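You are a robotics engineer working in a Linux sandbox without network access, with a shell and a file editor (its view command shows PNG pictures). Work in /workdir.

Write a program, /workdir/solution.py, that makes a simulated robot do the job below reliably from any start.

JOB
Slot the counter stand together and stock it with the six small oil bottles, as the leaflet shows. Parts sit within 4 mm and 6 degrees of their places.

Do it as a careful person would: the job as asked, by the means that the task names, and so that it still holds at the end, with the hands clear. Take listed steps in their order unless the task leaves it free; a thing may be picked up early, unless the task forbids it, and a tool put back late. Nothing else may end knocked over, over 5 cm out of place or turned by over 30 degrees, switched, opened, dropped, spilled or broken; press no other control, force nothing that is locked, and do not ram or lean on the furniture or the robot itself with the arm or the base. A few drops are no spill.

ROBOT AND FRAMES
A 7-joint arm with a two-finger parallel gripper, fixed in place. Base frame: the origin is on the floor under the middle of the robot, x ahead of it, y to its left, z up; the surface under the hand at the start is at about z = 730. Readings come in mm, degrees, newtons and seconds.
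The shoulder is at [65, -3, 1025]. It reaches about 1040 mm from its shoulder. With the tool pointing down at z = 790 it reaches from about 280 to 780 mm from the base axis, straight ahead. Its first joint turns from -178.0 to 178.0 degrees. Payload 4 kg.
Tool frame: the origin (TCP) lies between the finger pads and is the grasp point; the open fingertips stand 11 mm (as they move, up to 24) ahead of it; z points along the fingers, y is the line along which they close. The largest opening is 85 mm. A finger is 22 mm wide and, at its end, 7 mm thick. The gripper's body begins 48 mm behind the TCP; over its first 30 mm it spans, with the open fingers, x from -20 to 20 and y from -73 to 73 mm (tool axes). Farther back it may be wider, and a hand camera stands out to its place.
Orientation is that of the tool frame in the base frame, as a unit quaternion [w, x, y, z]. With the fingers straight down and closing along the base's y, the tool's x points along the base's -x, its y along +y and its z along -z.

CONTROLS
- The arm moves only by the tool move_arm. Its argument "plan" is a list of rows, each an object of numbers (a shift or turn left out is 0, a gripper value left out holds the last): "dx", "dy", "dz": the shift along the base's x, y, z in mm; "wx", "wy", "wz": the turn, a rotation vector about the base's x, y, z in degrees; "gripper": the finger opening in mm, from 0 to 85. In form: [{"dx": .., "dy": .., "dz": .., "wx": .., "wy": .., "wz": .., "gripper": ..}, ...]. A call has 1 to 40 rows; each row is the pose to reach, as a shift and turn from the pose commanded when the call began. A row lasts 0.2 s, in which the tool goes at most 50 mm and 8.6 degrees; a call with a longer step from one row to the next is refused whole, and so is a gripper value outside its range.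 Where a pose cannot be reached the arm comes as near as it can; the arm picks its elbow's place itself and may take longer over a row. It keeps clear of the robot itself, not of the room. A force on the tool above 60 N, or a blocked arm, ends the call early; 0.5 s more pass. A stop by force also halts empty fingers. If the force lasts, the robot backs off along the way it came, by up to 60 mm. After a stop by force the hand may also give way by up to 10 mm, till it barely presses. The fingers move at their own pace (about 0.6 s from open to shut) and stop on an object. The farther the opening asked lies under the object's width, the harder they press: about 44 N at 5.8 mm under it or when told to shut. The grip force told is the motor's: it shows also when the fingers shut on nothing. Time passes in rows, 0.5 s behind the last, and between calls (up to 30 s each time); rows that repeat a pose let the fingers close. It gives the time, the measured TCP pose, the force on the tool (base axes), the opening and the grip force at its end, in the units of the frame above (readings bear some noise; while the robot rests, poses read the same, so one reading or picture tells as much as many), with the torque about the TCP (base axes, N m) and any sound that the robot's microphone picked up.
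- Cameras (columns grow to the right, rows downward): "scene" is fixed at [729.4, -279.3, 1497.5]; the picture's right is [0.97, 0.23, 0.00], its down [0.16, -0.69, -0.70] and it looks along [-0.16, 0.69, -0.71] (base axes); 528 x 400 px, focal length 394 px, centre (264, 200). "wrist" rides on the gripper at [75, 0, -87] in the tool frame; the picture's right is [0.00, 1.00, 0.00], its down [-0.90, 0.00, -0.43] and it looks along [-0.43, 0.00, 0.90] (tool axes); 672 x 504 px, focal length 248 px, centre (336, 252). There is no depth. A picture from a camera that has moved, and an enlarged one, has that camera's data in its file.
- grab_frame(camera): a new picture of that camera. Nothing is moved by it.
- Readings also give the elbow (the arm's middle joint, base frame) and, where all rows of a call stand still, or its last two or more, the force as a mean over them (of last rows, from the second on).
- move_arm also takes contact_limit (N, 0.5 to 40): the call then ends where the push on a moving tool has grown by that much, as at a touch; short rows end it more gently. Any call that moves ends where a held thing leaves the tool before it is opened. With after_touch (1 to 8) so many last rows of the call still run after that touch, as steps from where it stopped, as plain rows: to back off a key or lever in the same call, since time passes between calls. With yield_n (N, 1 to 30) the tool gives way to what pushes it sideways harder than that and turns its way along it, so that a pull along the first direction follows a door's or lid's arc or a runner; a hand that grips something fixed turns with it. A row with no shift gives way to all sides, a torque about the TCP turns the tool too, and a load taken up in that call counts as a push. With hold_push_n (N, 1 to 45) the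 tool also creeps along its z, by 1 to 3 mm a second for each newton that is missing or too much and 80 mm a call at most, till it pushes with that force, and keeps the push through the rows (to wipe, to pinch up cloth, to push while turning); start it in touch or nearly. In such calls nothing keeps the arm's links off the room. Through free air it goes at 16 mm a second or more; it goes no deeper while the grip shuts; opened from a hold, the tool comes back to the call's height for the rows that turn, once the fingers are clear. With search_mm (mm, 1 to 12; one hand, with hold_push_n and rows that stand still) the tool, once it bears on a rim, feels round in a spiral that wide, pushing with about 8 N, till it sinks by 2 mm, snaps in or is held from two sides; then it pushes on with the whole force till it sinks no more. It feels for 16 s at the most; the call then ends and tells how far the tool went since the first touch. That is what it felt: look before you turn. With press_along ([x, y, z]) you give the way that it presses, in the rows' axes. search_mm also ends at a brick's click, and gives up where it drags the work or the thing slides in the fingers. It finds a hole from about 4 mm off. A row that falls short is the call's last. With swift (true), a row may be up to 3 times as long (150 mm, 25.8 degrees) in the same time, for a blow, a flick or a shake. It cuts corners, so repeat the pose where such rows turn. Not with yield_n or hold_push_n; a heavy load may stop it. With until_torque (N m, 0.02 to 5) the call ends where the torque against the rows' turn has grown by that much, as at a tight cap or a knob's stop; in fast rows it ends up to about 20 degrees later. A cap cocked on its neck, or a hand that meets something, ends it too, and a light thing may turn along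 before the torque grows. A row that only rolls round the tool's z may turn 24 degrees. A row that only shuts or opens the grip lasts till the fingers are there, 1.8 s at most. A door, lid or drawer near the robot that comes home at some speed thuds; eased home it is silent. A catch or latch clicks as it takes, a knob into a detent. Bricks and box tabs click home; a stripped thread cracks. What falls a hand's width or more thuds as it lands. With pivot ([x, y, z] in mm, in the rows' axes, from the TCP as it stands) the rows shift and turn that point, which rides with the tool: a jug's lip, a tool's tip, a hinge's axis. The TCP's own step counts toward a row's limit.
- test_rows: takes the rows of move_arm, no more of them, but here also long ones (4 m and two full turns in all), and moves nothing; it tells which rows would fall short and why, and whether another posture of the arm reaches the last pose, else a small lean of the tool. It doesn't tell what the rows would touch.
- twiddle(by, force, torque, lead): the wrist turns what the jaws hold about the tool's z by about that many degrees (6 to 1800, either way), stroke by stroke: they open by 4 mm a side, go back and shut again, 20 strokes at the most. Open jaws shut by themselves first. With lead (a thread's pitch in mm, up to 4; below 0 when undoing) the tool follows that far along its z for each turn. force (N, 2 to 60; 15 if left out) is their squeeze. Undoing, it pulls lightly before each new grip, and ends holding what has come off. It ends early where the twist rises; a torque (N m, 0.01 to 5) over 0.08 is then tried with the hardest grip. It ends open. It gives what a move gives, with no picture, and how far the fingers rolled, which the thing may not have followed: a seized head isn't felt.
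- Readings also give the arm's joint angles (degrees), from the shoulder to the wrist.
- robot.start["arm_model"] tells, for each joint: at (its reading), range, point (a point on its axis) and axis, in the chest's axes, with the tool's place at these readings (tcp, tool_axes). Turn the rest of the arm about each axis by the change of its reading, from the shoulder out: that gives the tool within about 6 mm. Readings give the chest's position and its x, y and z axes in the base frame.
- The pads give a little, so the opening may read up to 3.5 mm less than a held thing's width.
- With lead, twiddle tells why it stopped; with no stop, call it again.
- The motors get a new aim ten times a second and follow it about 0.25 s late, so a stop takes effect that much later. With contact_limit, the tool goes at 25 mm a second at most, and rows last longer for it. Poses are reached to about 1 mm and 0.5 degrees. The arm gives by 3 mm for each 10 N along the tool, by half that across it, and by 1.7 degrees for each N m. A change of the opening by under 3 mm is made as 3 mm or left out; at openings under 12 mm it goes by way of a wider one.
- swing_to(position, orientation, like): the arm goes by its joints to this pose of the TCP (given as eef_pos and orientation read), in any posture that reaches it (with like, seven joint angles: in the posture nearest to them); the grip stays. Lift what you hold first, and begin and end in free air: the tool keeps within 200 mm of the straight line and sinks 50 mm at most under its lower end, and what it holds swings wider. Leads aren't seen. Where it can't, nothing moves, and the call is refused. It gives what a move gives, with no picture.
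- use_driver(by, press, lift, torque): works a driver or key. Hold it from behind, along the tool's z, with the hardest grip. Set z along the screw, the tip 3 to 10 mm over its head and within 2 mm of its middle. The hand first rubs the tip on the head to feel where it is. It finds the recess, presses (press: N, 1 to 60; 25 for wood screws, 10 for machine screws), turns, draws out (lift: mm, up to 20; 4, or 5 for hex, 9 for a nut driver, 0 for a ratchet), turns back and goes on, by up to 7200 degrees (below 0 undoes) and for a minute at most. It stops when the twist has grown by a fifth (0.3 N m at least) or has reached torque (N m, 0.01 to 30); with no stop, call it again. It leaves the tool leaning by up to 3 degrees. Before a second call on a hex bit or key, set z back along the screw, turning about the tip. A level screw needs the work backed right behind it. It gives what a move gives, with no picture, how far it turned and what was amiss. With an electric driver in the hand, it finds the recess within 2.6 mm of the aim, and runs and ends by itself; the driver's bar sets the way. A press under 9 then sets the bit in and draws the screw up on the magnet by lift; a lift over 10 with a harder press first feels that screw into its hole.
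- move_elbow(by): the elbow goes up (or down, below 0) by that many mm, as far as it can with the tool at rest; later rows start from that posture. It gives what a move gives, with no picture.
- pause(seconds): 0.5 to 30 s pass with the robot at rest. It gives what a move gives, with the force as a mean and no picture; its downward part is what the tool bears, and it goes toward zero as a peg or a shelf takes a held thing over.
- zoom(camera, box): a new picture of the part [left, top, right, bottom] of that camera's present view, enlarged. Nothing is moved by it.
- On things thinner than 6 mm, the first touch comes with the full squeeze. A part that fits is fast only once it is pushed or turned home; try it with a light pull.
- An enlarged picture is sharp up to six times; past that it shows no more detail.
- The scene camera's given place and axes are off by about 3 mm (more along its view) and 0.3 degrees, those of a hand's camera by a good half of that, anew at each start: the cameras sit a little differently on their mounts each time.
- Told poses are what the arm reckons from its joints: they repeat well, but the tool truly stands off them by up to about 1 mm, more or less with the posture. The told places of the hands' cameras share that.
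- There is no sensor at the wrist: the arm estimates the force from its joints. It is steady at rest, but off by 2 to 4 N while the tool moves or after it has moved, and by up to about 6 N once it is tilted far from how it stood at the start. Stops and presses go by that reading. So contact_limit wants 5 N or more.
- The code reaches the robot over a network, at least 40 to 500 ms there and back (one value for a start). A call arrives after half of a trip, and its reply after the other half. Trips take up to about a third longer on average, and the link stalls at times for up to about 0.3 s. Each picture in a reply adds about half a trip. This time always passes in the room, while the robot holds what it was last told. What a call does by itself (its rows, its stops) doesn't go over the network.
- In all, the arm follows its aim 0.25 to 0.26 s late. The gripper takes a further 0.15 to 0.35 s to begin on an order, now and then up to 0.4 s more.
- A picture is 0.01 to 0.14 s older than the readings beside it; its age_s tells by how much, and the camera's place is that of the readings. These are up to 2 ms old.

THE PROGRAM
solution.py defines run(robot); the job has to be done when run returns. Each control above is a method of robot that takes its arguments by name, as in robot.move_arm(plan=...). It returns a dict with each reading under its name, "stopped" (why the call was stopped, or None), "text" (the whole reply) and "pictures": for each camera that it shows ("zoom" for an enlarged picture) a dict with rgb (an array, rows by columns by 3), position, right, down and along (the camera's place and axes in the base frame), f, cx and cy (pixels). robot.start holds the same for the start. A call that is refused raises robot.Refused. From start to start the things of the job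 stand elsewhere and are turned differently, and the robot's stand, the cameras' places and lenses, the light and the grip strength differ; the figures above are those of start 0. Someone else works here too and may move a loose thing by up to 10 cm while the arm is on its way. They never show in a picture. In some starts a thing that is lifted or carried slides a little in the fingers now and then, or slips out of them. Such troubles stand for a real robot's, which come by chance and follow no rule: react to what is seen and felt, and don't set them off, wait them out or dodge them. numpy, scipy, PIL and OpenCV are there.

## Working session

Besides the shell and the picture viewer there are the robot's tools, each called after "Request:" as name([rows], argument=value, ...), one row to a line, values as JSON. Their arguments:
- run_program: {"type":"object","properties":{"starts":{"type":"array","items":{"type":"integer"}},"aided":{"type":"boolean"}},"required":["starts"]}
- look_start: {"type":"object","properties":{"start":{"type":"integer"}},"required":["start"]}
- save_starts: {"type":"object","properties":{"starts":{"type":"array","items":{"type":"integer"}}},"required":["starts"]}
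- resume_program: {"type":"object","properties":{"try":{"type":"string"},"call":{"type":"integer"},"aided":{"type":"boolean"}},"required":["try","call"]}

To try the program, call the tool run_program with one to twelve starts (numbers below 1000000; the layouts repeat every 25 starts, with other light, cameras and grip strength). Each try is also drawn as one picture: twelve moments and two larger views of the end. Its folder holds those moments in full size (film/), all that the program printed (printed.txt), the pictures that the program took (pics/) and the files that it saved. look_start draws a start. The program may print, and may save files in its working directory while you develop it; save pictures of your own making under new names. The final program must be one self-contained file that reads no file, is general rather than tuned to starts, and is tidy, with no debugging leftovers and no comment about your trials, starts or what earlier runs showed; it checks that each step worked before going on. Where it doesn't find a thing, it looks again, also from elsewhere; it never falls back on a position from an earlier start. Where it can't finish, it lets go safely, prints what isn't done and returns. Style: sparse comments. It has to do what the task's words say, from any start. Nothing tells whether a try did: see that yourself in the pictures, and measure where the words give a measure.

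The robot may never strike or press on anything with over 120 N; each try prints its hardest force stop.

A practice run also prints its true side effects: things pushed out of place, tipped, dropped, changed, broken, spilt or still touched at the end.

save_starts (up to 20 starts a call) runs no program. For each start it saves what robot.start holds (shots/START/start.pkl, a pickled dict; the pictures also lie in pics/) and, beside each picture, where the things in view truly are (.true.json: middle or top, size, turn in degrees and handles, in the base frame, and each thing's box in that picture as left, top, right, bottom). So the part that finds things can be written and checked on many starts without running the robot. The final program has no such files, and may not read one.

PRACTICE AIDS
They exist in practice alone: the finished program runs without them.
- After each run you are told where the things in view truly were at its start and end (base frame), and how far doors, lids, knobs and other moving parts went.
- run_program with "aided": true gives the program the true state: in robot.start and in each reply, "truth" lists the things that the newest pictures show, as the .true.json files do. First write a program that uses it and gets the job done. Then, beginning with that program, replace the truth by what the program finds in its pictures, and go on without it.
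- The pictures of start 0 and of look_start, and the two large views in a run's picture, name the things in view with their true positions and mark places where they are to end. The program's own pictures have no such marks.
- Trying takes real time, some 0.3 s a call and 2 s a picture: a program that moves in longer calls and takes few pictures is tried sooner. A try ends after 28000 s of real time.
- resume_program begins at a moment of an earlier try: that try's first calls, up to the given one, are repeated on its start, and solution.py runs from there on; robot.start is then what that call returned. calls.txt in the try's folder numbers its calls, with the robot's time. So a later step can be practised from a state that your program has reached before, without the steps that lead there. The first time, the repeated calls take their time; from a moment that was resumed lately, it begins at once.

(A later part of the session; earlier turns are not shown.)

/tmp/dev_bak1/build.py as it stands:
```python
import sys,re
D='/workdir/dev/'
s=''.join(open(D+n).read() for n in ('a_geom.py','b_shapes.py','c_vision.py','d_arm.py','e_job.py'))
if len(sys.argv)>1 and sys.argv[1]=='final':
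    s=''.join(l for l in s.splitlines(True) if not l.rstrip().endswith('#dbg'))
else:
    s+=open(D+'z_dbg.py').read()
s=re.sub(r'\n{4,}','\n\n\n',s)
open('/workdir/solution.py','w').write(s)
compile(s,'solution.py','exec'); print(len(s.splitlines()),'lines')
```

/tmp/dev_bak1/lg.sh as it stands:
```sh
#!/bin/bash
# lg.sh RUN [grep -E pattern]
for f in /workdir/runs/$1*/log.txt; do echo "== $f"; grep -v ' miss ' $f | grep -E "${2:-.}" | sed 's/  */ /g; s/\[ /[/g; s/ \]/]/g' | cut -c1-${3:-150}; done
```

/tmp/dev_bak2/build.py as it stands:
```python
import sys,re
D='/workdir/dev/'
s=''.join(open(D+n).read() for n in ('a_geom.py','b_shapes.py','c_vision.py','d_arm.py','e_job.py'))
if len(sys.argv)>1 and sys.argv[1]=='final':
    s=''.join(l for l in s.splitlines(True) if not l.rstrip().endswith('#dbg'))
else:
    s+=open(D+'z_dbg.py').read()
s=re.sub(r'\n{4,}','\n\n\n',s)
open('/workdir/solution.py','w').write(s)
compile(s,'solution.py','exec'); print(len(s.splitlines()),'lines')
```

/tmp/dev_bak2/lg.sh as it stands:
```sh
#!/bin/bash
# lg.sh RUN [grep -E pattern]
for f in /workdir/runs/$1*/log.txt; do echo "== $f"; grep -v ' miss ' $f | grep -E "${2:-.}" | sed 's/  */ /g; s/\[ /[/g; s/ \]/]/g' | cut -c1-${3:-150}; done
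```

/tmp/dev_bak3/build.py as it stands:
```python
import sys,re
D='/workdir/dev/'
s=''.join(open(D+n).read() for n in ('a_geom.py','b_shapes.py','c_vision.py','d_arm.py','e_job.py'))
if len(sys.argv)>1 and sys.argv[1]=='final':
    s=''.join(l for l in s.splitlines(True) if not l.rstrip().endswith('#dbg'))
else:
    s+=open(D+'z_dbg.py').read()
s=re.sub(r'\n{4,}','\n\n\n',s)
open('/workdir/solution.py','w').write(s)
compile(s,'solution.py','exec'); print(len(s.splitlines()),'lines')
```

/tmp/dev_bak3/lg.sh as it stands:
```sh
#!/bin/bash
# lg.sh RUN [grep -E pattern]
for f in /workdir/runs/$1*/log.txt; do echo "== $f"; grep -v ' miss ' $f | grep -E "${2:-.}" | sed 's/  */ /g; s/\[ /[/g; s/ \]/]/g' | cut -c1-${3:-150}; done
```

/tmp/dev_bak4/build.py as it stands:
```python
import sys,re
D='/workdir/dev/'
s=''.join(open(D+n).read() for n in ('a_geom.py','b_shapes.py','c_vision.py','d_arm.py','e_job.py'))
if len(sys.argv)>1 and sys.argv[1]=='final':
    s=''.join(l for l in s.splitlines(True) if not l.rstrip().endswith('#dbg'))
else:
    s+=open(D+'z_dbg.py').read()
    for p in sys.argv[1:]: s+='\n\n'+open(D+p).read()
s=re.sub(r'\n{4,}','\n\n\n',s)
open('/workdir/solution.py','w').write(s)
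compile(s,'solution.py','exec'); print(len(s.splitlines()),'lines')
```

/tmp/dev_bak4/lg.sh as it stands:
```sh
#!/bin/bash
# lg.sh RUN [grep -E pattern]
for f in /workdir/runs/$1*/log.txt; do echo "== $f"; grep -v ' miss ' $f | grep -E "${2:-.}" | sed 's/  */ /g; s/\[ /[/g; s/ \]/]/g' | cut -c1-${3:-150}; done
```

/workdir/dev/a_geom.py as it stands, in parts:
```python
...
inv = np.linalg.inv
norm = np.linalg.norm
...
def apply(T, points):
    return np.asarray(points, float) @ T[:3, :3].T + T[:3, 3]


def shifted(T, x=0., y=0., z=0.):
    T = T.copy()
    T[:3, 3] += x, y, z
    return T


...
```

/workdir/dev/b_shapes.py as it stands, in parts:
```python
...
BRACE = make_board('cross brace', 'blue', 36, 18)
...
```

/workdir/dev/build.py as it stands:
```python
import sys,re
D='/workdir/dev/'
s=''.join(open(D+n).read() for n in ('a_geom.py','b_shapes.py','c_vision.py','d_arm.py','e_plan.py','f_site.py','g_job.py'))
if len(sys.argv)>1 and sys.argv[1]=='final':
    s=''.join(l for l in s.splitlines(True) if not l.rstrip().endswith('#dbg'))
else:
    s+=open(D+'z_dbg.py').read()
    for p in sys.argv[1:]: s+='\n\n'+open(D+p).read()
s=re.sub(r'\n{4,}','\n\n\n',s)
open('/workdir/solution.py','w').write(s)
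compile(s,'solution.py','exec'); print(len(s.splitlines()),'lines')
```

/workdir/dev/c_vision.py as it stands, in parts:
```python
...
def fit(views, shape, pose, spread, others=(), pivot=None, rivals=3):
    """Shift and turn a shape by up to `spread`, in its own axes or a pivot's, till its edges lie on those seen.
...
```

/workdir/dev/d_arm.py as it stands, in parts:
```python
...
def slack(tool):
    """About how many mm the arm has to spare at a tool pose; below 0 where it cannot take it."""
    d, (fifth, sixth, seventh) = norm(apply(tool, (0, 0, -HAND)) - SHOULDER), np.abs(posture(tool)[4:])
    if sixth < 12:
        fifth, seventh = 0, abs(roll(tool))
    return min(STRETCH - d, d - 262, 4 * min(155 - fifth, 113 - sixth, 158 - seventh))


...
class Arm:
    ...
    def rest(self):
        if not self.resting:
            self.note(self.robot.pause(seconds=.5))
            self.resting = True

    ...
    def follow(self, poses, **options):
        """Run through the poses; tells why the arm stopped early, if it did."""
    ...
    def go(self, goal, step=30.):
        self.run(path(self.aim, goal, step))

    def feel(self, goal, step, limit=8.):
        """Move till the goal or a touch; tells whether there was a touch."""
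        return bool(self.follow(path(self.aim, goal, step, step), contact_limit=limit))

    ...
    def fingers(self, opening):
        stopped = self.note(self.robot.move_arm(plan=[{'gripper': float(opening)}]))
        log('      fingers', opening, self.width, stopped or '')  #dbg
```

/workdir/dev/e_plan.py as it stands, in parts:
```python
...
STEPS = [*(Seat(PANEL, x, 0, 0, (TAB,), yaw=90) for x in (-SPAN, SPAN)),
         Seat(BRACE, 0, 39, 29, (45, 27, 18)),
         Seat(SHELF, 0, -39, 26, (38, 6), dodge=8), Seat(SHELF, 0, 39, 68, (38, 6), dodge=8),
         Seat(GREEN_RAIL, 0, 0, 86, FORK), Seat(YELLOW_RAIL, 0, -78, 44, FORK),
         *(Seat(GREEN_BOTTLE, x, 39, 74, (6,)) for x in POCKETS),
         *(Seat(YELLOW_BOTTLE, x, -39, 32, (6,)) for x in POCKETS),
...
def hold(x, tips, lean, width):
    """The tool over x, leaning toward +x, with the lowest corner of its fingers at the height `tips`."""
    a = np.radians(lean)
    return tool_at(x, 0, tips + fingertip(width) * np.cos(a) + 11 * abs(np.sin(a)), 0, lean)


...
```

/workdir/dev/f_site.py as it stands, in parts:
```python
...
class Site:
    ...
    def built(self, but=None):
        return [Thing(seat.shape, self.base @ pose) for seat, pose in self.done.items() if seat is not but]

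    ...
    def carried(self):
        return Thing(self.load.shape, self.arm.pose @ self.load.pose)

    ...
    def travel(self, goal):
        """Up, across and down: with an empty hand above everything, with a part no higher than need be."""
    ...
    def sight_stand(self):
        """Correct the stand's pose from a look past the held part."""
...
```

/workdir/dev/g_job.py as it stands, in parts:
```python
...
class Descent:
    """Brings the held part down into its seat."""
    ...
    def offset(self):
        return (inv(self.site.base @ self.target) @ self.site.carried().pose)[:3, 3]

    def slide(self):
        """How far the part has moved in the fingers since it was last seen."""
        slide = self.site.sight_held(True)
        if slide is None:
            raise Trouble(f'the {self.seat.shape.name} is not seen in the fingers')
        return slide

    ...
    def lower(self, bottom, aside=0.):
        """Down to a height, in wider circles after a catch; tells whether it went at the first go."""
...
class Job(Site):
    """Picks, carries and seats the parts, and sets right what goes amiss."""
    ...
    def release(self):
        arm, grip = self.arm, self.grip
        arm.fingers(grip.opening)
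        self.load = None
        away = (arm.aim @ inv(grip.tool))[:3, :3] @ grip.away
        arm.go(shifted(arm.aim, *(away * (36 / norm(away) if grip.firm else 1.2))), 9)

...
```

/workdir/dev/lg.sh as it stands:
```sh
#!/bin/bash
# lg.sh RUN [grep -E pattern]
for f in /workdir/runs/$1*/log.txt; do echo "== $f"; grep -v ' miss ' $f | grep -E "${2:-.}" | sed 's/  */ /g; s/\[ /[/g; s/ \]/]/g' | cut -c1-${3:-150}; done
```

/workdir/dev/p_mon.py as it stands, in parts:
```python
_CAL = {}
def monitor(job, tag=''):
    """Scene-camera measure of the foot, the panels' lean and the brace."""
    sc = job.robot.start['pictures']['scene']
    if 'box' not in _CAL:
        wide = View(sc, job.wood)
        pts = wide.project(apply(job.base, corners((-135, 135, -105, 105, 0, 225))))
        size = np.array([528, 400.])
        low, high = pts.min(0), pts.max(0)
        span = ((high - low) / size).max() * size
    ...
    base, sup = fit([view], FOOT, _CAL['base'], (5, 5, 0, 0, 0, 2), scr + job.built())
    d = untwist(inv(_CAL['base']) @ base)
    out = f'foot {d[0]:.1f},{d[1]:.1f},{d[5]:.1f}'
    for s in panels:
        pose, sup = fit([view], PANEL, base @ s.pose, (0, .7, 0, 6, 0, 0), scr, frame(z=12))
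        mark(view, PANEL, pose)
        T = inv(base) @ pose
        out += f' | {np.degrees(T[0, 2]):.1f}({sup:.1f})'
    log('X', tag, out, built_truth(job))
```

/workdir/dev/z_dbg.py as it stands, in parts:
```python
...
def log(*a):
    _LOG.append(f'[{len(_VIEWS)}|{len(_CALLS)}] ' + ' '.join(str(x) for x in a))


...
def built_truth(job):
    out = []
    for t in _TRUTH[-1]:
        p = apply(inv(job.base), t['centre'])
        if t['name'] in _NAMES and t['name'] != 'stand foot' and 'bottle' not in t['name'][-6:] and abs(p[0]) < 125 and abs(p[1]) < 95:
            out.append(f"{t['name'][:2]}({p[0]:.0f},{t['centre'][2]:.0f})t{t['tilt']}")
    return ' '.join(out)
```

```bash
cd /workdir; python - <<'EOF'
import re
s=open('dev/p_mon.py').read()
s=s.replace("    log('X', tag, out, built_truth(job))","""    if 'brace' in _CAL:
        guess = job.carried().pose if job.load else _CAL['brace']
        pose, sup = fit([view], BRACE, guess, (3, 1, 10, 0, 4, 0), scr[:1] + job.built(STEPS[2]))
        T = inv(base @ STEPS[2].pose) @ pose
        _CAL['brace'] = pose
        ends = sorted((apply(T, (x, 0, 0)) for x in (-95, 95)), key=lambda p: p[0])
        out += f' | B x{T[0,3]:.1f} z{ends[0][2]:.1f},{ends[1][2]:.1f}({sup:.1f})'
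    log('X', tag, out, built_truth(job) if truthy else '')""").replace("def monitor(job, tag=''):","def monitor(job, tag='', truthy=False):")
s+='''

def nudge(arm, goal, tol=.2, n=5):
    aim = goal
    for k in range(n):
        arm.follow([aim], contact_limit=20)
        miss = goal[:3, 3] - arm.pose[:3, 3]
        if norm(miss[:2]) < tol * 1.5 and abs(miss[2]) < .5:
            break
        aim = shifted(aim, *(.7 * miss))
    return k


def pinch(job, seat, xs, tag):
    arm = job.arm
    tools = [job.base @ seat.pose @ hold(78 - 16 * np.sin(np.radians(lean)), 184, lean, 9) for lean in (20, 30, 40, 50)]
    tool = max(tools, key=lambda tool: min(slack(tool), 15))
    arm.fingers(45)
    job.travel(shifted(tool, z=40))
    arm.feel(tool, 5, 10)
    arm.fingers(0)
    for x in xs:
        arm.feel(shifted(tool, *(x * job.base[:3, 0])), 1.5, 15)
        arm.rest()
        monitor(job, f'{tag} pinch {x} at {((arm.pose - tool)[:3, 3] @ job.base[:3, :3]).round(1)} F {(arm.force @ job.base[:3, :3]).round(1)}')
    arm.fingers(45)
    arm.go(shifted(arm.aim, z=40), 9)
    monitor(job, f'{tag} let go', True)


_run0 = run
def run(robot):
    try:
        _run0(robot)
    except SystemExit:
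        pass
'''
open('dev/p_mon.py','w').write(s)
EOF
cat > dev/p_x2.py <<'EOF'
del STEPS[3:]
_adv = Job.advance
def adv(self, seat):
    if seat.shape is BRACE:
        monitor(self, 'before')
        pinch(self, STEPS[0], (7,), 'L')
        pinch(self, STEPS[0], (0,), 'L')
    return _adv(self, seat)
Job.advance = adv
_run = Descent.run
def drun(self, lodged, go):
    if self.seat.shape is not BRACE:
        return _run(self, lodged, go)
    site, arm, seat = self.site, self.arm, self.seat
    site.travel(self.tool(z=seat.depth + 20))
    self.slide(); site.sight_stand()
    _CAL['brace'] = 0
    def st(tag, mon=True):
        arm.rest()
        R = site.base[:3, :3]
        t = f'{tag} at {self.offset().round(1)} F {(arm.force @ R).round(1)} T {(np.array(arm.reply["torque"]) @ R)[1]:.2f}'
        monitor(site, t) if mon else log('X', t)
    self.lower(seat.ledge + 3, 0); st('above')
    for x in (2, -2, 0, 2, -2, 0):
        arm.feel(self.tool(x, 0, 21), .5, 14); st(f'free {x}', False)
    for x in (0, .7, -.7, 1.4, -1.4, 0):
        k = nudge(arm, self.tool(x, 0, 19.5)); st(f'nudged {x} {k}', False)
        arm.feel(shifted(arm.aim, z=-4), .5, 10); st('peck')
        if self.offset()[2] < 16.2:
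            break
        arm.feel(shifted(arm.aim, z=4), 1, 10)
    arm.feel(shifted(arm.aim, z=-4), .5, 10); st('deeper')
    site.release(); monitor(site, 'released', True)
    site.done[seat] = seat.pose
    pinch(site, STEPS[0], (0, -7, 7, 0), 'L')
    pinch(site, STEPS[1], (0, -7, 7, 0), 'R')
    raise SystemExit
Descent.run = drun
EOF
python dev/build.py p_mon.py p_x2.py
```

```text
1948 lines
```

Request:
run_program(starts=[28,25], aided=true)

```text
start 28: the program ran to its end; ended at 452 s after 259 calls; force stops 0; side effects: none; picture: runs/028_start28/film.png
truly, at the start (base frame, mm): stand foot middle [515.0, 273.0, 740.0], turned 149.0 degrees; side panel middle [321.0, 386.0, 845.0], turned -40.0 degrees; side panel middle [640.0, 104.0, 845.0], turned -49.0 degrees; cross brace middle [288.0, 413.0, 760.0], turned 50.0 degrees; yellow price rail middle [256.0, 440.0, 756.0], turned 50.0 degrees; green price rail middle [695.0, 41.0, 756.0], turned 41.0 degrees; sign board middle [667.0, 73.0, 769.0], turned 41.0 degrees; bottle shelf middle [294.0, 204.0, 736.0], turned -50.0 degrees; small palm oil bottle middle [187.0, 476.0, 788.0], turned -163.0 degrees; small palm oil bottle middle [286.0, 616.0, 788.0], turned 9.0 degrees; small palm oil bottle middle [353.0, 587.0, 788.0], turned 115.0 degrees; bottle shelf middle [462.0, 39.0, 736.0], turned -49.0 degrees; small coconut oil bottle middle [753.0, 6.0, 788.0], turned -83.0 degrees; small coconut oil bottle middle [567.0, -84.0, 788.0], turned -9.0 degrees; small coconut oil bottle middle [856.0, 105.0, 788.0], turned 160.0 degrees; board holder middle [667.0, 73.0, 742.0], turned -49.0 degrees
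truly, at the end (base frame, mm): stand foot middle [514.0, 273.0, 740.0], turned 149.0 degrees; side panel middle [434.0, 321.0, 842.0], turned -31.0 degrees; side panel middle [596.0, 224.0, 842.0], turned -31.0 degrees; cross brace middle [535.0, 306.0, 786.0], turned -31.0 degrees; yellow price rail middle [256.0, 440.0, 756.0], turned 50.0 degrees; green price rail middle [695.0, 41.0, 756.0], turned 41.0 degrees; sign board middle [667.0, 73.0, 769.0], turned 41.0 degrees; bottle shelf middle [294.0, 204.0, 736.0], turned -50.0 degrees; small palm oil bottle middle [187.0, 476.0, 788.0], turned -163.0 degrees; small palm oil bottle middle [286.0, 616.0, 788.0], turned 9.0 degrees; small palm oil bottle middle [353.0, 587.0, 788.0], turned 115.0 degrees; bottle shelf middle [462.0, 39.0, 736.0], turned -49.0 degrees; small coconut oil bottle middle [753.0, 6.0, 788.0], turned -83.0 degrees; small coconut oil bottle middle [567.0, -84.0, 788.0], turned -9.0 degrees; small coconut oil bottle middle [856.0, 105.0, 788.0], turned 160.0 degrees; board holder middle [667.0, 73.0, 742.0], turned -49.0 degrees
[] 3 done
views 56 time 451.3 cpu 18

start 25: the program ran to its end; ended at 397 s after 236 calls; force stops 0; side effects: none; picture: runs/028_start25/film.png
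truly, at the start (base frame, mm): stand foot middle [587.0, 397.0, 740.0], turned -54.0 degrees; side panel middle [444.0, 526.0, 845.0], turned -34.0 degrees; side panel middle [686.0, 240.0, 845.0], turned -55.0 degrees; cross brace middle [409.0, 549.0, 760.0], turned 56.0 degrees; yellow price rail middle [375.0, 573.0, 756.0], turned 56.0 degrees; green price rail middle [734.0, 171.0, 756.0], turned 35.0 degrees; sign board middle [710.0, 206.0, 769.0], turned 35.0 degrees; bottle shelf middle [330.0, 312.0, 736.0], turned -54.0 degrees; small palm oil bottle middle [219.0, 440.0, 788.0], turned 34.0 degrees; small palm oil bottle middle [343.0, 675.0, 788.0], turned 120.0 degrees; small palm oil bottle middle [278.0, 570.0, 788.0], turned 38.0 degrees; bottle shelf middle [520.0, 136.0, 736.0], turned -40.0 degrees; small coconut oil bottle middle [715.0, 55.0, 788.0], turned -65.0 degrees; small coconut oil bottle middle [880.0, 211.0, 788.0], turned 134.0 degrees; small coconut oil bottle middle [614.0, 17.0, 788.0], turned -113.0 degrees; board holder middle [409.0, 549.0, 742.0], turned -34.0 degrees
truly, at the end (base frame, mm): stand foot middle [587.0, 397.0, 740.0], turned -54.0 degrees; side panel middle [532.0, 472.0, 842.0], turned -53.0 degrees; side panel middle [643.0, 320.0, 842.0], turned -54.0 degrees; cross brace middle [619.0, 420.0, 786.0], turned 126.0 degrees; yellow price rail middle [375.0, 573.0, 756.0], turned 56.0 degrees; green price rail middle [734.0, 171.0, 756.0], turned 35.0 degrees; sign board middle [710.0, 206.0, 769.0], turned 35.0 degrees; bottle shelf middle [330.0, 312.0, 736.0], turned -54.0 degrees; small palm oil bottle middle [219.0, 440.0, 788.0], turned 34.0 degrees; small palm oil bottle middle [343.0, 675.0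, 788.0], turned 120.0 degrees; small palm oil bottle middle [278.0, 570.0, 788.0], turned 38.0 degrees; bottle shelf middle [520.0, 136.0, 736.0], turned -40.0 degrees; small coconut oil bottle middle [715.0, 55.0, 788.0], turned -65.0 degrees; small coconut oil bottle middle [880.0, 211.0, 788.0], turned 134.0 degrees; small coconut oil bottle middle [614.0, 17.0, 788.0], turned -113.0 degrees; board holder middle [710.0, 206.0, 742.0], turned -55.0 degrees
[] 3 done
views 53 time 396.6 cpu 16
```

```bash
cd /workdir; dev/lg.sh 028 '^\S+ X|TROUB' 190 | sed 's/^\S* X//'
```

```text
== /workdir/runs/028_start25/log.txt
 cal 0.96
 before foot 0.2,0.1,-0.1 | -0.2(0.8) | -0.2(0.9) 
 L pinch 7 at [5.3 -0.1 0.7] F [-1.7 1.6 2.9] foot 0.2,0.1,-0.1 | 1.6(0.9) | -0.1(0.9) 
 L let go foot 0.2,0.1,-0.1 | 1.6(0.8) | -0.2(0.9) si(-91,842)t1 si(97,842)t0
 L pinch 0 at [-0.5 -0. 0.1] F [-0.8 -0.7 0.9] foot 0.2,0.1,-0.1 | -0.1(0.8) | -0.2(0.9) 
 L let go foot 0.2,0.1,-0.1 | -0.2(0.8) | -0.1(0.9) si(-94,842)t0 si(97,842)t0
 above at [0. -0.2 20.9] F [-0.8 -0. 0.5] T 0.05 foot 0.3,0.2,-0.1 | 0.5(0.5) | -2.6(0.8) | B x-0.6 z19.2,20.3(0.8) 
 free 2 at [2. 0.3 21.4] F [-1.2 -0.8 0.5] T 0.05
 free -2 at [-0.7 0.3 21.1] F [0.5 0.3 0.4] T -0.02
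 free 0 at [-0.1 0.1 21.3] F [-1.4 0.5 0.6] T -0.00
 free 2 at [2. 0.2 21.4] F [-1.4 0.4 0.7] T -0.19
 free -2 at [-1.2 0.1 21.] F [0.7 0.7 -0.1] T -0.20
 free 0 at [0.3 0.1 21.3] F [-0.8 0.2 -0.2] T 0.02
 nudged 0 2 at [0.2 -0.1 19.5] F [0.8 1.9 1.9] T -0.05
 peck at [-0.7 -0.3 16.3] F [-1.6 1.5 3.7] T -0.20 foot 0.3,0.1,-0.1 | -0.7(0.5) | -2.6(0.8) | B x-1.0 z13.1,16.0(0.8) 
 nudged 0.7 4 at [0.3 0.1 19.5] F [0.9 1.9 0.8] T -0.10
 peck at [-0.4 -0. 16.4] F [-1.8 1.4 2.1] T 0.04 foot 0.3,0.0,-0.1 | -0.4(0.5) | -1.4(0.9) | B x-0.6 z12.8,15.4(0.8) 
 nudged -0.7 1 at [-0.7 0.1 19.2] F [0.5 1.4 0.9] T -0.06
 peck at [-0.9 0.2 15.7] F [-0.6 -0.4 2.9] T -0.20 foot 0.3,-0.0,-0.1 | -1.2(0.5) | -1.8(0.8) | B x-1.5 z12.5,14.8(0.8) 
 deeper at [-1.1 0. 13.7] F [-0.4 0.9 3.5] T -0.07 foot 0.3,0.0,-0.1 | -0.3(0.5) | -1.1(0.8) | B x-1.0 z7.4,10.6(0.8) 
 released foot 0.3,-0.0,-0.1 | 0.3(0.7) | -1.1(0.8) | B x-0.4 z9.3,11.8(1.0) si(-93,842)t0 si(95,842)t1 cr(2,796)t0
 L pinch 0 at [0. 0.1 -0.1] F [0.3 -0.1 2.] foot 0.3,-0.2,-0.1 | 0.1(0.8) | -1.0(0.9) | B x0.1 z10.2,13.4(1.0) 
 L pinch -7 at [-6. 0.1 -0.2] F [2. 0.8 1.3] foot 0.3,-0.2,-0.1 | -1.6(0.8) | -1.0(0.9) | B x0.0 z7.0,19.4(1.0) 
 L pinch 7 at [6.3 -0.2 0.] F [-3.4 2. -1.] foot 0.3,-0.2,-0.1 | 1.9(0.8) | 1.0(0.8) | B x1.0 z6.0,6.3(0.9) 
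 L pinch 0 at [0.5 0.1 0.1] F [1.6 1.3 0.3] foot 0.3,-0.2,-0.1 | 0.3(0.8) | 0.2(0.8) | B x1.0 z6.8,13.5(0.9) 
 L let go foot 0.3,-0.2,-0.1 | 0.4(0.8) | 0.2(0.9) | B x1.1 z7.2,14.1(1.0) si(-93,842)t0 si(97,842)t0 cr(2,794)t2
 R pinch 0 at [0.5 0.3 -0.2] F [-0.9 1.2 0.3] foot 0.3,-0.1,-0.1 | 1.3(0.8) | 0.4(0.8) | B x1.7 z7.2,11.0(1.0) 
 R pinch -7 at [-5.9 0.2 -0.3] F [2.7 0.1 0.7] foot 0.3,-0.1,-0.1 | -0.5(0.8) | -1.6(0.8) | B x0.5 z7.7,10.9(0.9) 
 R pinch 7 at [5.4 -0. -0.3] F [-3.7 -0.4 0.9] foot 0.3,-0.1,-0.1 | 1.1(0.8) | 1.7(0.8) | B x1.8 z2.1,3.2(0.9) 
 R pinch 0 at [0.3 0.2 -0.2] F [1.8 -0.4 -0.1] foot 0.3,-0.1,-0.1 | 1.1(0.8) | 0.2(0.8) | B x1.8 z2.3,3.4(0.9) 
 R let go foot 0.3,-0.2,-0.1 | 1.2(0.8) | 0.1(0.8) | B x1.7 z2.4,3.4(0.9) si(-91,842)t1 si(97,842)t0 cr(2,786)t1
== /workdir/runs/028_start28/log.txt
 cal 0.92
 before foot -0.1,0.1,0.0 | 0.2(0.9) | 0.0(0.8) 
 L pinch 7 at [6. 0.2 -0.2] F [-1. -2.8 0.4] foot -0.2,0.1,0.0 | 1.6(0.9) | -0.2(0.8) 
 L let go foot -0.2,0.1,0.0 | 1.9(0.8) | -0.2(0.8) si(-91,842)t2 si(96,842)t0
 L pinch 0 at [-0.3 0.3 -0.2] F [0.7 -1.6 2.3] foot -0.1,0.1,0.0 | -0.2(0.8) | -0.2(0.8) 
 L let go foot -0.2,0.1,0.0 | -0.2(0.8) | -0.2(0.8) si(-94,842)t0 si(96,842)t0
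 above at [0.2 0.2 22.1] F [1.1 0.5 1.3] T 0.21 foot -0.0,0.0,0.0 | 0.7(0.8) | 0.7(0.6) | B x0.7 z21.4,21.8(1.0) 
 free 2 at [1.6 0.1 21.4] F [0.4 0.3 1.2] T 0.12
 free -2 at [-0.8 0. 21.1] F [1.7 -0.5 0.8] T 0.18
 free 0 at [0.3 -0. 21.2] F [1.2 -1. 0.1] T 0.25
 free 2 at [2.6 0.1 21.1] F [0.6 -0.8 1.4] T 0.23
 free -2 at [-0.9 -0.1 21.4] F [1.7 -0.5 -0.1] T 0.21
 free 0 at [0.5 0.3 21.1] F [1.9 -1. -0.4] T 0.38
 nudged 0 4 at [0.1 -0.1 18.8] F [0.7 -0.8 -0.3] T 0.00
 peck at [-0.2 0.2 16.8] F [1. -1.6 4.3] T 0.01 foot -0.0,-0.1,-0.0 | 0.2(0.8) | 0.4(0.6) | B x0.1 z16.0,16.6(1.0) 
 nudged 0.7 4 at [0.8 0.2 19.6] F [0.8 -1.4 -2.7] T 0.15
 peck at [1. -0.1 17.8] F [-0.5 1. 2.2] T 0.00 foot -0.1,-0.2,-0.0 | 1.0(0.8) | 1.4(0.7) | B x1.1 z16.9,17.4(0.9) 
 nudged -0.7 1 at [-0.4 0.1 19.4] F [1.7 -2.1 -0.9] T 0.03
 peck at [-0.4 0. 16.4] F [1.4 -0.7 4.1] T 0.10 foot -0.1,-0.2,0.0 | -0.2(0.8) | 0.2(0.6) | B x-0.3 z16.2,16.8(1.0) 
 nudged 1.4 0 at [1.9 -0.2 19.7] F [-0.8 -1.9 -1.7] T 0.08
 peck at [1.9 0.1 16.5] F [-0.1 -2. 2.3] T -0.12 foot -0.0,-0.2,0.0 | 0.9(0.8) | 0.9(0.6) | B x2.1 z16.2,16.5(1.0) 
 nudged -1.4 3 at [-1.4 0.1 19.9] F [1.9 -1.4 -1.6] T 0.28
 peck at [-1.7 0.2 17.4] F [1.9 -1.6 2.3] T 0.22 foot -0.0,-0.2,0.0 | -2.4(0.8) | -2.3(0.7) | B x-1.7 z17.1,16.9(0.9) 
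 nudged 0 0 at [-0.1 0.1 19.7] F [1. -2.1 -0.8] T 0.32
 peck at [0.7 0.4 15.8] F [1.2 0.5 1.7] T 0.13 foot -0.1,-0.2,0.0 | 0.9(0.8) | -0.3(0.6) | B x1.2 z14.9,15.5(1.0) 
 deeper at [1.1 0.2 12.9] F [3. 1. 3.9] T 0.21 foot -0.1,-0.2,0.0 | 1.6(0.8) | 0.1(0.6) | B x1.3 z12.3,12.7(1.0) 
 released foot -0.1,-0.3,-0.0 | 0.3(0.8) | -0.6(0.6) | B x1.2 z9.7,11.1(1.0) si(-95,842)t0 si(94,842)t1 cr(-0,796)t0
 L pinch 0 at [0.2 -0.3 -0.3] F [-0.6 -1.2 2.] foot -0.2,-0.3,0.0 | -0.0(0.8) | -0.8(0.7) | B x1.6 z8.7,9.8(1.0) 
 L pinch -7 at [-6.2 -0.1 -0.3] F [2.8 -3.5 2.1] foot -0.1,-0.2,-0.0 | -2.0(0.8) | -2.8(0.7) | B x1.3 z1.5,9.0(1.0) 
 L pinch 7 at [5.4 -0.1 -0.3] F [-1.9 -2.4 2.4] foot -0.2,-0.2,0.0 | 1.4(0.8) | 0.7(0.7) | B x3.1 z-0.7,0.0(0.9) 
 L pinch 0 at [0.5 -0.1 -0.1] F [3.3 -0.5 0.3] foot -0.1,-0.2,-0.0 | 0.2(0.8) | -0.0(0.7) | B x2.8 z-1.7,3.9(1.0) 
 L let go foot -0.2,-0.2,-0.0 | 1.5(0.8) | -0.0(0.7) | B x3.4 z-1.8,-0.2(0.9) si(-93,842)t1 si(95,842)t0 cr(1,786)t1
 R pinch 0 at [0.3 -0.1 -0.] F [0.9 -1.8 0.5] foot -0.1,-0.2,0.0 | 1.5(0.9) | 0.3(0.7) | B x3.5 z-1.9,-0.7(0.9) 
 R pinch -7 at [-5.6 -0.1 0.2] F [3.8 -3.3 0.4] foot -0.5,-0.1,0.1 | 0.7(0.8) | -1.4(0.7) | B x3.3 z-2.6,-0.5(0.9) 
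 R pinch 7 at [5.4 -0. 0.2] F [-2. -1.1 1.3] foot -0.4,-0.1,0.1 | 0.8(0.8) | 1.9(0.7) | B x4.6 z-2.6,-1.0(0.9) 
 R pinch 0 at [0.5 -0.4 0.5] F [2. -1.5 0.3] foot -0.4,-0.1,0.1 | 0.9(0.8) | 0.7(0.8) | B x4.6 z-2.8,-1.5(0.9) 
 R let go foot -0.4,-0.1,0.1 | 0.9(0.8) | 0.6(0.8) | B x4.8 z-3.1,-1.7(0.9) si(-94,842)t1 si(95,842)t0 cr(1,786)t1
```

```bash
cd /workdir; for r in 021 022 023 024; do for f in runs/${r}_*/log.txt; do echo "== $f: $(grep -E 'CAUGHT|TROUBLE|pressed' $f | sed -E 's/^\S+ +//; s/CAUGHT //; s/ +/ /g; s/\[ /[/' | cut -c1-42 | grep -v 'was not found' | tr '\n' ';' | cut -c1-420)"; done; done
```

```text
== runs/021_start0/log.txt: cross brace [-0.36 0.26 16.77];cross brace [0.29 -0.1 16.4 ];cross brace [2.23 0.72 2.33];TROUBLE a part slipped out of the fingers ;TROUBLE a part slipped out of the fingers ;
== runs/021_start1/log.txt: cross brace [-0.08 0.23 16.88];cross brace [2.33 0.29 2.31];shelf [-0.21 -0.02 3.32];TROUBLE a part slipped out of the fingers ;
== runs/021_start2/log.txt: cross brace [2.19 0.12 2.42];TROUBLE the shelf is not where it was None;TROUBLE a part slipped out of the fingers ;TROUBLE a part slipped out of the fingers ;
== runs/021_start3/log.txt: TROUBLE a part slipped out of the fingers ;
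== runs/021_start4/log.txt: cross brace [-1.84 0.39 2.97];TROUBLE a part slipped out of the fingers ;TROUBLE the shelf is not where it was None;TROUBLE a part slipped out of the fingers ;
== runs/021_start7/log.txt: cross brace [-0.12 -0.41 16.67];shelf [0.33 -0.23 5.97];shelf [0.45 1.13 4.5 ];shelf [0.07 -0.34 9.41];yellow bottle [0.59 -0.2 2.05];sign board [1.7 0.1 5.3];
== runs/022_start1/log.txt: 
== runs/022_start2/log.txt: TROUBLE the arm was stopped: it fell short;
== runs/022_start3/log.txt: 
== runs/022_start5/log.txt: 
== runs/023_start1/log.txt: cross brace [1.72 0.2 10.42];
== runs/023_start3/log.txt: 
== runs/023_start6/log.txt: cross brace [0.42 0.27 17.62];cross brace [-2.46 0.68 12.76];cross brace [-0.18 0.82 18.09];
== runs/023_start8/log.txt: cross brace [-2.72 0.02 13.42];cross brace [0.76 0.45 8.8 ];cross brace [1.36 -0.25 8.12];cross brace [1.39 0.29 8.49];
== runs/024_start25/log.txt: 
== runs/024_start26/log.txt: 
== runs/024_start28/log.txt: 
== runs/024_start30/log.txt: side panel [0. -0.18 4.94];
== runs/024_start31/log.txt: 
== runs/024_start33/log.txt: 
```

```bash
cd /workdir; for f in runs/024_*/log.txt runs/022_*/log.txt; do echo "== $f"; grep -v ' miss ' $f | sed 's/  */ /g; s/\[ /[/g' | awk '/pick cross brace/{f=1} f{print} /pick shelf/{exit}' | grep -E 'eased|pushed|lean [-0-9\[].* si|CAUGHT|in hand|^\S+ X' | sed -E 's/^\S+ +//; s/ err.*//' | cut -c1-110 | tail -n +5 | head -9; done
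```

```text
== runs/024_start25/log.txt
X peck 0 2 [0.52 -0.32 15.6 0.12 0.63 -0.16] False -0.1/-0.2(0.0) 0.1/-0.3(0.8) si(-87,842)t4 si(96,842)t0 cr(
X up [-0.48 -0.22 20.05 0.05 0.22 -0.07] -0.1/-0.2(0.0) 0.2/-0.1(0.8) si(-88,842)t3 si(96,842)t0 cr(1,806)t1
X peck 1.2 2 [1.13 -0.62 14.44 0.25 0.58 -0.04] False -0.1/-0.2(0.0) 0.5/-0.1(0.9) si(-85,841)t6 si(97,842)t0 
X up [1.2 -0.36 20.25 0.31 -0.03 -0.03] -0.1/-0.2(0.0) 0.6/0.0(0.8) si(-89,842)t3 si(97,842)t1 cr(2,806)t2
X peck -1.2 2 [-0.28 -0.51 14.55 0.25 0.32 -0.04] False -0.1/-0.2(0.0) -0.4/-1.0(0.8) si(-88,842)t4 si(94,842)
X up [-1.36 -0.38 19.85 0.1 0.12 -0.06] -0.1/-0.2(0.0) -0.9/-1.5(0.8) si(-92,842)t2 si(94,842)t1 cr(-0,806)t2
X peck 0 0 [0.37 0.16 15.6 0.31 0.22 -0.03] False -0.1/-0.2(0.0) 0.7/-0.3(0.8) si(-88,842)t4 si(97,842)t1 cr(1
X up [-0.02 -0.2 20.06 0.26 0.07 -0.04] -0.1/-0.2(0.0) 0.5/-0.3(0.9) si(-89,842)t3 si(97,842)t0 cr(1,806)t2
in hand wide [0.72 -0.05 -1.61 -0.11 1.03 0.05]
== runs/024_start26/log.txt
X peck 0 2 [-0.42 -0.63 12.85 0.08 0.28 -0.2 ] False 0.0/-0.1(0.8) -0.1/-0.0(0.0) si(-94,842)t0 si(96,842)t1 c
X up [-0.54 0.08 20.67 0.26 0.1 -0.23] 0.1/-0.2(0.8) -0.1/-0.0(0.0) si(-94,842)t0 si(98,842)t2 cr(0,806)t2
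X peck 1.2 2 [0.8 -0.21 13.58 0.11 0.18 -0.21] False 1.4/0.7(0.8) -0.1/-0.0(0.0) si(-92,842)t2 si(98,842)t1 cr
X up [1.21 -0.36 20.6 0.16 0.07 -0.1 ] 1.7/0.9(0.8) -0.1/-0.0(0.0) si(-91,842)t2 si(100,842)t3 cr(2,806)t1
X peck -1.2 2 [-1.46 -0.32 13.39 0.16 0.07 -0.1 ] False 0.1/-0.2(0.8) -0.1/-0.0(0.0) si(-94,842)t0 si(94,842)t
X up [-0.77 -0.23 20.38 0.13 0.18 -0.1 ] -0.8/-0.8(0.8) -0.1/-0.0(0.0) si(-96,842)t0 si(96,842)t1 cr(-0,806)t1
X peck 0 0 [0.08 0.03 17.08 0.2 0.32 -0.11] False 0.4/0.1(0.8) -0.1/-0.0(0.0) si(-94,842)t1 si(96,842)t0 cr(1,
X up [0.03 0.05 20.53 0.16 0.07 -0.1 ] 0.1/-0.1(0.8) -0.1/-0.0(0.0) si(-94,842)t0 si(96,842)t0 cr(1,806)t1
in hand wide [0.56 -0.05 -0.88 -0.45 0.26 0.06]
== runs/024_start28/log.txt
X peck 0 2 [-0.11 -0.06 15.87 -0.07 -0.43 -0.1 ] False 0.4/0.6(0.9) -0.0/0.0(0.0) si(-94,842)t1 si(87,842)t5 c
X up [0.4 0.04 20.95 0.1 -0.13 -0.05] -0.0/0.2(0.9) -0.0/0.0(0.0) si(-94,842)t0 si(88,842)t5 cr(1,806)t1
X peck 1.2 2 [0.56 0.2 16.92 0.08 0.33 -0.04] False 0.1/0.3(0.9) -0.0/0.0(0.0) si(-94,841)t0 si(89,842)t4 cr(2
X up [1.45 -0.04 20.25 -0.03 -0.17 -0.14] 0.8/1.0(0.9) -0.0/0.0(0.0) si(-93,842)t1 si(91,842)t3 cr(2,806)t1
X peck -1.2 2 [-1.06 -0.08 15.52 0.07 -0.51 -0.12] False -1.4/-0.9(0.9) -0.0/0.0(0.0) si(-96,842)t1 si(86,841)
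X up [-0.93 0.17 21. 0.11 -0.25 -0.16] -1.2/-0.6(0.9) -0.0/0.0(0.0) si(-96,842)t1 si(89,842)t4 cr(-0,807)t1
X peck 0 0 [0.37 0.42 16.33 0.04 0.09 -0.04] False -0.0/0.2(0.8) -0.0/0.0(0.0) si(-94,842)t0 si(88,842)t5 cr(1
X up [0.01 0.1 21.03 0.1 -0.13 -0.05] -0.3/0.1(0.8) -0.0/0.0(0.0) si(-95,842)t0 si(89,842)t4 cr(1,807)t1
in hand wide [0.21 0.1 -0.55 0.46 0.61 0.05]
== runs/024_start30/log.txt
X peck 0 2 [0.85 -0.43 14.25 0.01 -0.03 -0.03] False -0.0/-0.0(0.0) 0.7/0.1(0.8) si(-88,842)t5 si(96,842)t1 cr
X up [0.12 -0.36 19.53 -0.01 -0.28 -0.04] -0.0/-0.0(0.0) 0.3/-0.3(0.8) si(-92,842)t3 si(95,842)t0 cr(-1,805)t2
X peck 1.2 2 [1.16 -0.2 14.34 0.16 -0.09 -0.01] False -0.0/-0.0(0.0) 1.4/0.7(0.8) si(-88,842)t5 si(96,842)t1 c
X up [1.64 -0.41 20.34 -0.01 -0.28 -0.04] -0.0/-0.0(0.0) 1.4/0.6(0.8) si(-92,842)t3 si(96,842)t1 cr(1,806)t2
X peck -1.2 2 [-0.49 -0.67 14.2 0.16 -0.09 -0.01] False -0.0/-0.0(0.0) -0.2/-0.6(0.9) si(-92,842)t2 si(94,842)
X up [-0.93 -0.4 19.99 -0.01 -0.28 -0.04] -0.0/-0.0(0.0) -0.6/-1.0(0.8) si(-97,842)t0 si(93,842)t1 cr(-2,806)t
X peck 0 0 [0.23 -0.09 14.47 0.1 -0.24 -0.02] False -0.0/-0.0(0.0) 0.3/-0.3(0.8) si(-92,842)t2 si(95,842)t0 cr
X up [-0.1 -0.28 20.24 -0.01 -0.28 -0.04] -0.0/-0.0(0.0) 0.6/-0.1(0.8) si(-95,842)t0 si(95,842)t1 cr(1,806)t2
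in hand wide [1.31 -0.08 -2.92 -0.03 1.14 0.03]
== runs/024_start31/log.txt
X peck 0 2 [0.66 -0.07 17.23 0.26 0.1 -0.07] False -0.4/-0.2(0.8) 0.1/0.1(0.0) si(-95,841)t0 si(95,841)t0 cr(1
X up [-0.2 -0.61 19.88 -0. -0.14 -0.03] -1.5/-1.9(0.7) 0.1/0.1(0.0) si(-97,843)t2 si(94,842)t1 cr(0,805)t0
X peck 1.2 2 [1.16 -0.03 17.27 0.32 0.01 0.03] False -0.4/-0.4(0.8) 0.1/0.1(0.0) si(-95,842)t0 si(95,841)t0 cr
X up [1.27 -0.67 19.06 0.05 0.01 -0.04] 0.2/-0.4(0.7) 0.1/0.1(0.0) si(-94,843)t1 si(96,843)t1 cr(2,805)t0
X peck -1.2 2 [-1.29 -0.47 13.75 0.02 0.12 0.07] False -2.0/-1.4(0.9) 0.1/0.1(0.0) si(-97,842)t2 si(92,842)t2 
X up [-1.1 -0.26 20.24 0.06 0.26 -0.04] -2.7/-2.2(0.8) 0.1/0.1(0.0) si(-98,842)t3 si(94,842)t1 cr(-1,806)t0
X peck 0 0 [-0.18 0.31 17.75 0.12 0.17 0.05] False -2.2/-1.8(0.8) 0.1/0.1(0.0) si(-98,842)t2 si(95,842)t0 cr(1
X up [-0.14 -0.35 20.92 0.07 0.01 0.06] -2.9/-2.4(0.8) 0.1/0.1(0.0) si(-99,842)t3 si(96,842)t0 cr(1,806)t0
in hand wide [0.52 0.03 -1.25 0.57 -0.17 -0.01]
== runs/024_start33/log.txt
X peck 0 2 [1.32 0.3 15.12 -0.08 -0.07 0.04] False 0.0/-0.0(0.0) 1.0/0.7(0.8) si(-90,842)t3 si(97,842)t1 cr(2,
X up [-0.91 -0.09 19.49 -0.28 0.12 0.05] 0.0/-0.0(0.0) 0.3/0.1(0.8) si(-93,842)t1 si(96,842)t0 cr(0,805)t1
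X peck 1.2 2 [1.75 0.47 14.72 -0.12 0.04 0.03] False 0.0/-0.0(0.0) 1.6/1.1(0.8) si(-90,842)t3 si(98,842)t1 cr(
X up [0.39 -0.21 19.03 -0.19 -0.11 0.02] 0.0/-0.0(0.0) 0.7/0.2(0.8) si(-92,842)t1 si(96,842)t1 cr(1,805)t1
X peck -1.2 2 [0.32 -0.01 14.8 -0.17 -0.1 -0.09] False 0.0/-0.0(0.0) -0.4/-0.5(0.8) si(-93,842)t2 si(94,842)t0
X up [-1.66 -0.25 19.52 -0.25 0.01 0.16] 0.0/-0.0(0.0) -0.4/-0.7(0.8) si(-95,842)t0 si(94,842)t0 cr(-1,805)t1
X peck 0 0 [0.23 0.18 16.64 -0.08 -0.07 0.04] False 0.0/-0.0(0.0) 0.6/-0.1(0.8) si(-92,842)t2 si(96,842)t1 cr(
X up [-0.71 0.1 19.13 -0.31 -0.16 0.11] 0.0/-0.0(0.0) 0.4/-0.2(0.8) si(-93,842)t1 si(96,842)t0 cr(0,804)t1
in hand wide [1.26 -0.13 -2.36 -0.04 0.5 0.03]
== runs/022_start1/log.txt
eased 1.4 [0.46 0.01 25.1 ] lag -0.5 [-2.8 -1.8 -0.5] False
eased 1.4 [0.35 -0.09 23.3 ] lag 1.7 [-2. 1.3 1.8] False
eased 1.4 [0.03 -0.33 19.9 ] lag 1.5 [-1.2 2.6 0.1] False
eased 1.4 [0.07 -0.05 17.6 ] lag 0.8 [-1.4 2.1 -0.1] False
eased 1.4 [-0.04 -0.29 16.99] lag 1.8 [-1.8 2.9 1.5] False
eased 1.4 [-0.47 -0.08 15.89] lag 2.3 [-3.3 2.8 2. ] False
eased 1.4 [-1.38 0.08 14.29] lag 1.7 [-2.6 1.3 1.8] False
eased 1.4 [-1.79 -0.07 13.7 ] lag 3.3 [-4.6 3.1 3.8] False
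eased 1.4 [0.14 0.16 6.83] lag -0.6 [-2.8 0.5 -1.8] False
== runs/022_start2/log.txt
== runs/022_start3/log.txt
eased 1.4 [-0.84 0.73 25.99] lag 0.4 [0.6 -1.1 3.9] False
eased 1.4 [0.65 0.03 22.29] lag 0.7 [0.5 3.5 3.9] False
eased 1.4 [0.12 -0.06 19.19] lag 0.8 [0.2 2.9 3.2] False
eased 1.4 [0.22 0.03 17.58] lag 0.8 [-0.4 4. 1.6] False
eased 1.4 [0. 0.02 16.1 ] lag 0.9 [0.4 2.5 4. ] False
eased 1.4 [0.35 -0.06 13.59] lag -0.0 [0.5 2.3 1.6] False
eased 1.4 [-0.47 0.37 13.4 ] lag 0.8 [1.8 -1.2 1.5] False
eased 1.4 [0.01 0.31 10.89] lag 0.5 [0. 2.7 1.4] False
eased 1.4 [1.07 0.31 8.28] lag 0.9 [-0.7 -0.7 1.6] False
== runs/022_start5/log.txt
eased 1.4 [-0.42 0.01 26.09] lag 0.5 [1.1 1. 2.5] False
eased 1.4 [-0.15 -0.54 21.7 ] lag 0.1 [1.6 3.8 0.9] False
eased 1.4 [-0. -0.4 18.8] lag 0.4 [2.1 3.4 2.3] False
eased 1.4 [-0.42 -0.25 17.8 ] lag 1.0 [1.7 3.4 3.2] False
eased 1.4 [0.79 -0.28 16.48] lag 1.3 [1.7 2.8 3. ] False
eased 1.4 [1.3 -0.16 15.17] lag 1.6 [3. 2.7 4. ] False
eased 1.4 [1.66 -0.14 14.49] lag 1.9 [3.8 -0.2 4. ] False
eased 1.4 [2.42 -0.13 12.68] lag 2.3 [3.4 0.6 4.8] False
eased 1.4 [3.3 0.06 10.58] lag 3.2 [2. -1.1 5.7] False
```

```bash
cd /workdir; sed 's/  */ /g; s/\[ /[/g' runs/026_start26/log.txt | grep -B14 -m1 'shelf was not gripped' | sed 's/ j \[.*\]//' | cut -c1-130; echo ...; sed 's/  */ /g; s/\[ /[/g' runs/026_start26/log.txt | grep -B14 -m1 'rail was not gripped' | sed 's/ j \[.*\]//' | cut -c1-130; echo ...; cat runs/026_start2[68]/log.txt | sed 's/  */ /g; s/\[ /[/g' | grep -B5 -A3 -m1 'fell short' | cut -c1-170
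```

```text
[54|238] stage seat shelf 1
[54|239] miss [-0.29 -0.32 0.38] [-0.29 -0.08 0.07] F [-1.7 -2. 0.8] [0.23, 0.12, 0.01] 
[54|240] fingers 30 30.5 
[54|241] swing [34.3, 23.4, -2.8, 68.7, 1.1, 87.9, -0.9] [36. 23. 0. 69. 0. 88. 0.] [-0.11 -0.07 0.32 0. 0. 0.12] 
[54|241] pick shelf [0. 0. 23.23] lean 6 firm [65. 42. 0. 110. -13. 27. 83.]
[54|242] fingers 70 70.3 
[54|243] miss [0.16 0.05 -0.15] [-0.14 0.11 -0.01] F [-1.6 -0.5 -0.9] [0.24, -0.08, 0.09] 
[54|244] miss [0.16 -0.15 0.25] [-0.03 0.07 -0.02] F [-1.7 -0.2 -0.8] [0.2, -0.25, 0.06] 
[55|246] sight [-2.5 2.41 0. 0. 0. -0.26] 0.66 err [-56.6 -0.9 0. ] tilt 0
[55|247] miss [0.56 0.53 0.68] [0.01 0.17 0.25] F [-1.2 0. -0.6] [-0.02, -0.08, 0.02] 
[55|248] miss [-0.14 -0.37 0.38] [0.01 0.17 0.25] F [-1.2 -0.5 0.5] [0.17, -0.04, 0.07] 
[57|251] sight [-0.08 0.24 -0. 0. 0. 0.09] 0.18 err [-56.5 -1. 0. ] tilt 0
[57|252] fingers 70 70.3 
[57|253] miss [0.06 -0.17 0.48] [0.01 0.17 0.25] F [-1. -1.3 -0.6] [0.31, 0.01, 0.06] 
[57|253] TROUBLE the shelf was not gripped None
...
[134|515] plan 2.6
[134|515] stage seat green rail 3
[134|516] miss [0.2 -0.43 0.36] [-0.05 -0.07 -0.16] F [-1.3 -2.1 -0.7] [0.17, 0.04, 0.11] 
[134|517] fingers 30 30.0 
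[134|518] swing [24.4, 23.3, -1.6, 68.8, 0.8, 87.8, -0.6] [25. 23. 0. 69. 0. 88. 0.] [-0.29 0.38 -0.26 -0.22 -0.05 0.16] 
[134|518] pick green rail [-4. 0. 32.22] lean 16 firm [13. 52. 0. 81. -15. 35. 45.]
[134|519] fingers 22 22.1 
[134|520] miss [0.15 0.48 0.04] [0.15 0.23 0.04] F [-0.8 -1.5 -0.2] [0.27, 0.0, 0.21] 
[134|521] miss [-0.05 0.78 -0.06] [0.27 0.28 -0.05] F [-1.8 -1.1 0.9] [0.14, -0.18, 0.11] 
[135|523] sight [0.13 0.65 0. 0. 0. 0.13] 0.98 err [0.8 -0.9 0. ] tilt 0
[135|524] miss [-0.07 0.31 0.05] [0.23 0.22 0.32] F [-1.4 -1.5 0.4] [0.12, 0.01, 0.0] 
[135|525] miss [0.23 0.01 5.29] [0.23 0.22 0.32] F [-1.4 -0.8 0.2] [0.13, -0.01, 0.23] stopped in row 9: the force on the tool cha
[135|526] fingers 22 22.1 
[135|527] miss [-0.24 0.34 -0.1 ] [-0. -0. -0.] F [-2.4 -0.7 -1.1] [0.23, -0.21, 0.15] 
[135|527] TROUBLE the green rail was not gripped None
...
[365|1344] hull sign board 0.18 [-35.68 734.23 862.74] err [-725.5 311.7 443.5] tilt 0
[365|1344] hull sign board 0.17 [1006.14 335.18 932.76] err [56.9 58.6 396. ] tilt 0
[365|1345] miss [-0.44 -0.07 0.01] [-0.1 0.02 -0.07] F [-3.2 -0.5 -2.3] [0.12, -0.19, 0.11] j [21.0, -9.3, -1.2, 120.5, -0.2, 48.9, 0.3] 
[366|1348] miss [-0.11 0.32 0.07] [-0.14 -0.17 0.03] F [-2. -2.4 -0.7] [0.25, -0.04, 0.15] j [43.0, -12.5, -16.2, 124.3, -7.5, 43.1, 8.9] 
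[367|1351] miss [20.46 -1.99 -21.77] [0.15 -0.08 -3.78] F [-0.1 -1.8 -1.5] [0.31, 0.3, 0.07] j [59.7, -10.5, -34.4, 124.0, -11.7, 45.0, 13.9] 
[367|1351] TROUBLE the arm was stopped: it fell short None
[367|1352] miss [19.86 -2.19 -21.87] [0.31 -0.06 -3.78] F [-2.1 -1.6 -1.6] [0.22, -0.06, 0.06] j [59.7, -14.2, -31.3, 115.7, -12.9, 56.8, 15.5] 
[0|1] miss [0.1 0.3 0.5] [0. 0. 0.] F [-0.7 -1. 0. ] [0.06, -0.05, -0.2] j [20.2, 23.6, 47.4, 74.8, -17.1, 88.8, -155.0] 
[0|2] fingers 30 30.4 
```

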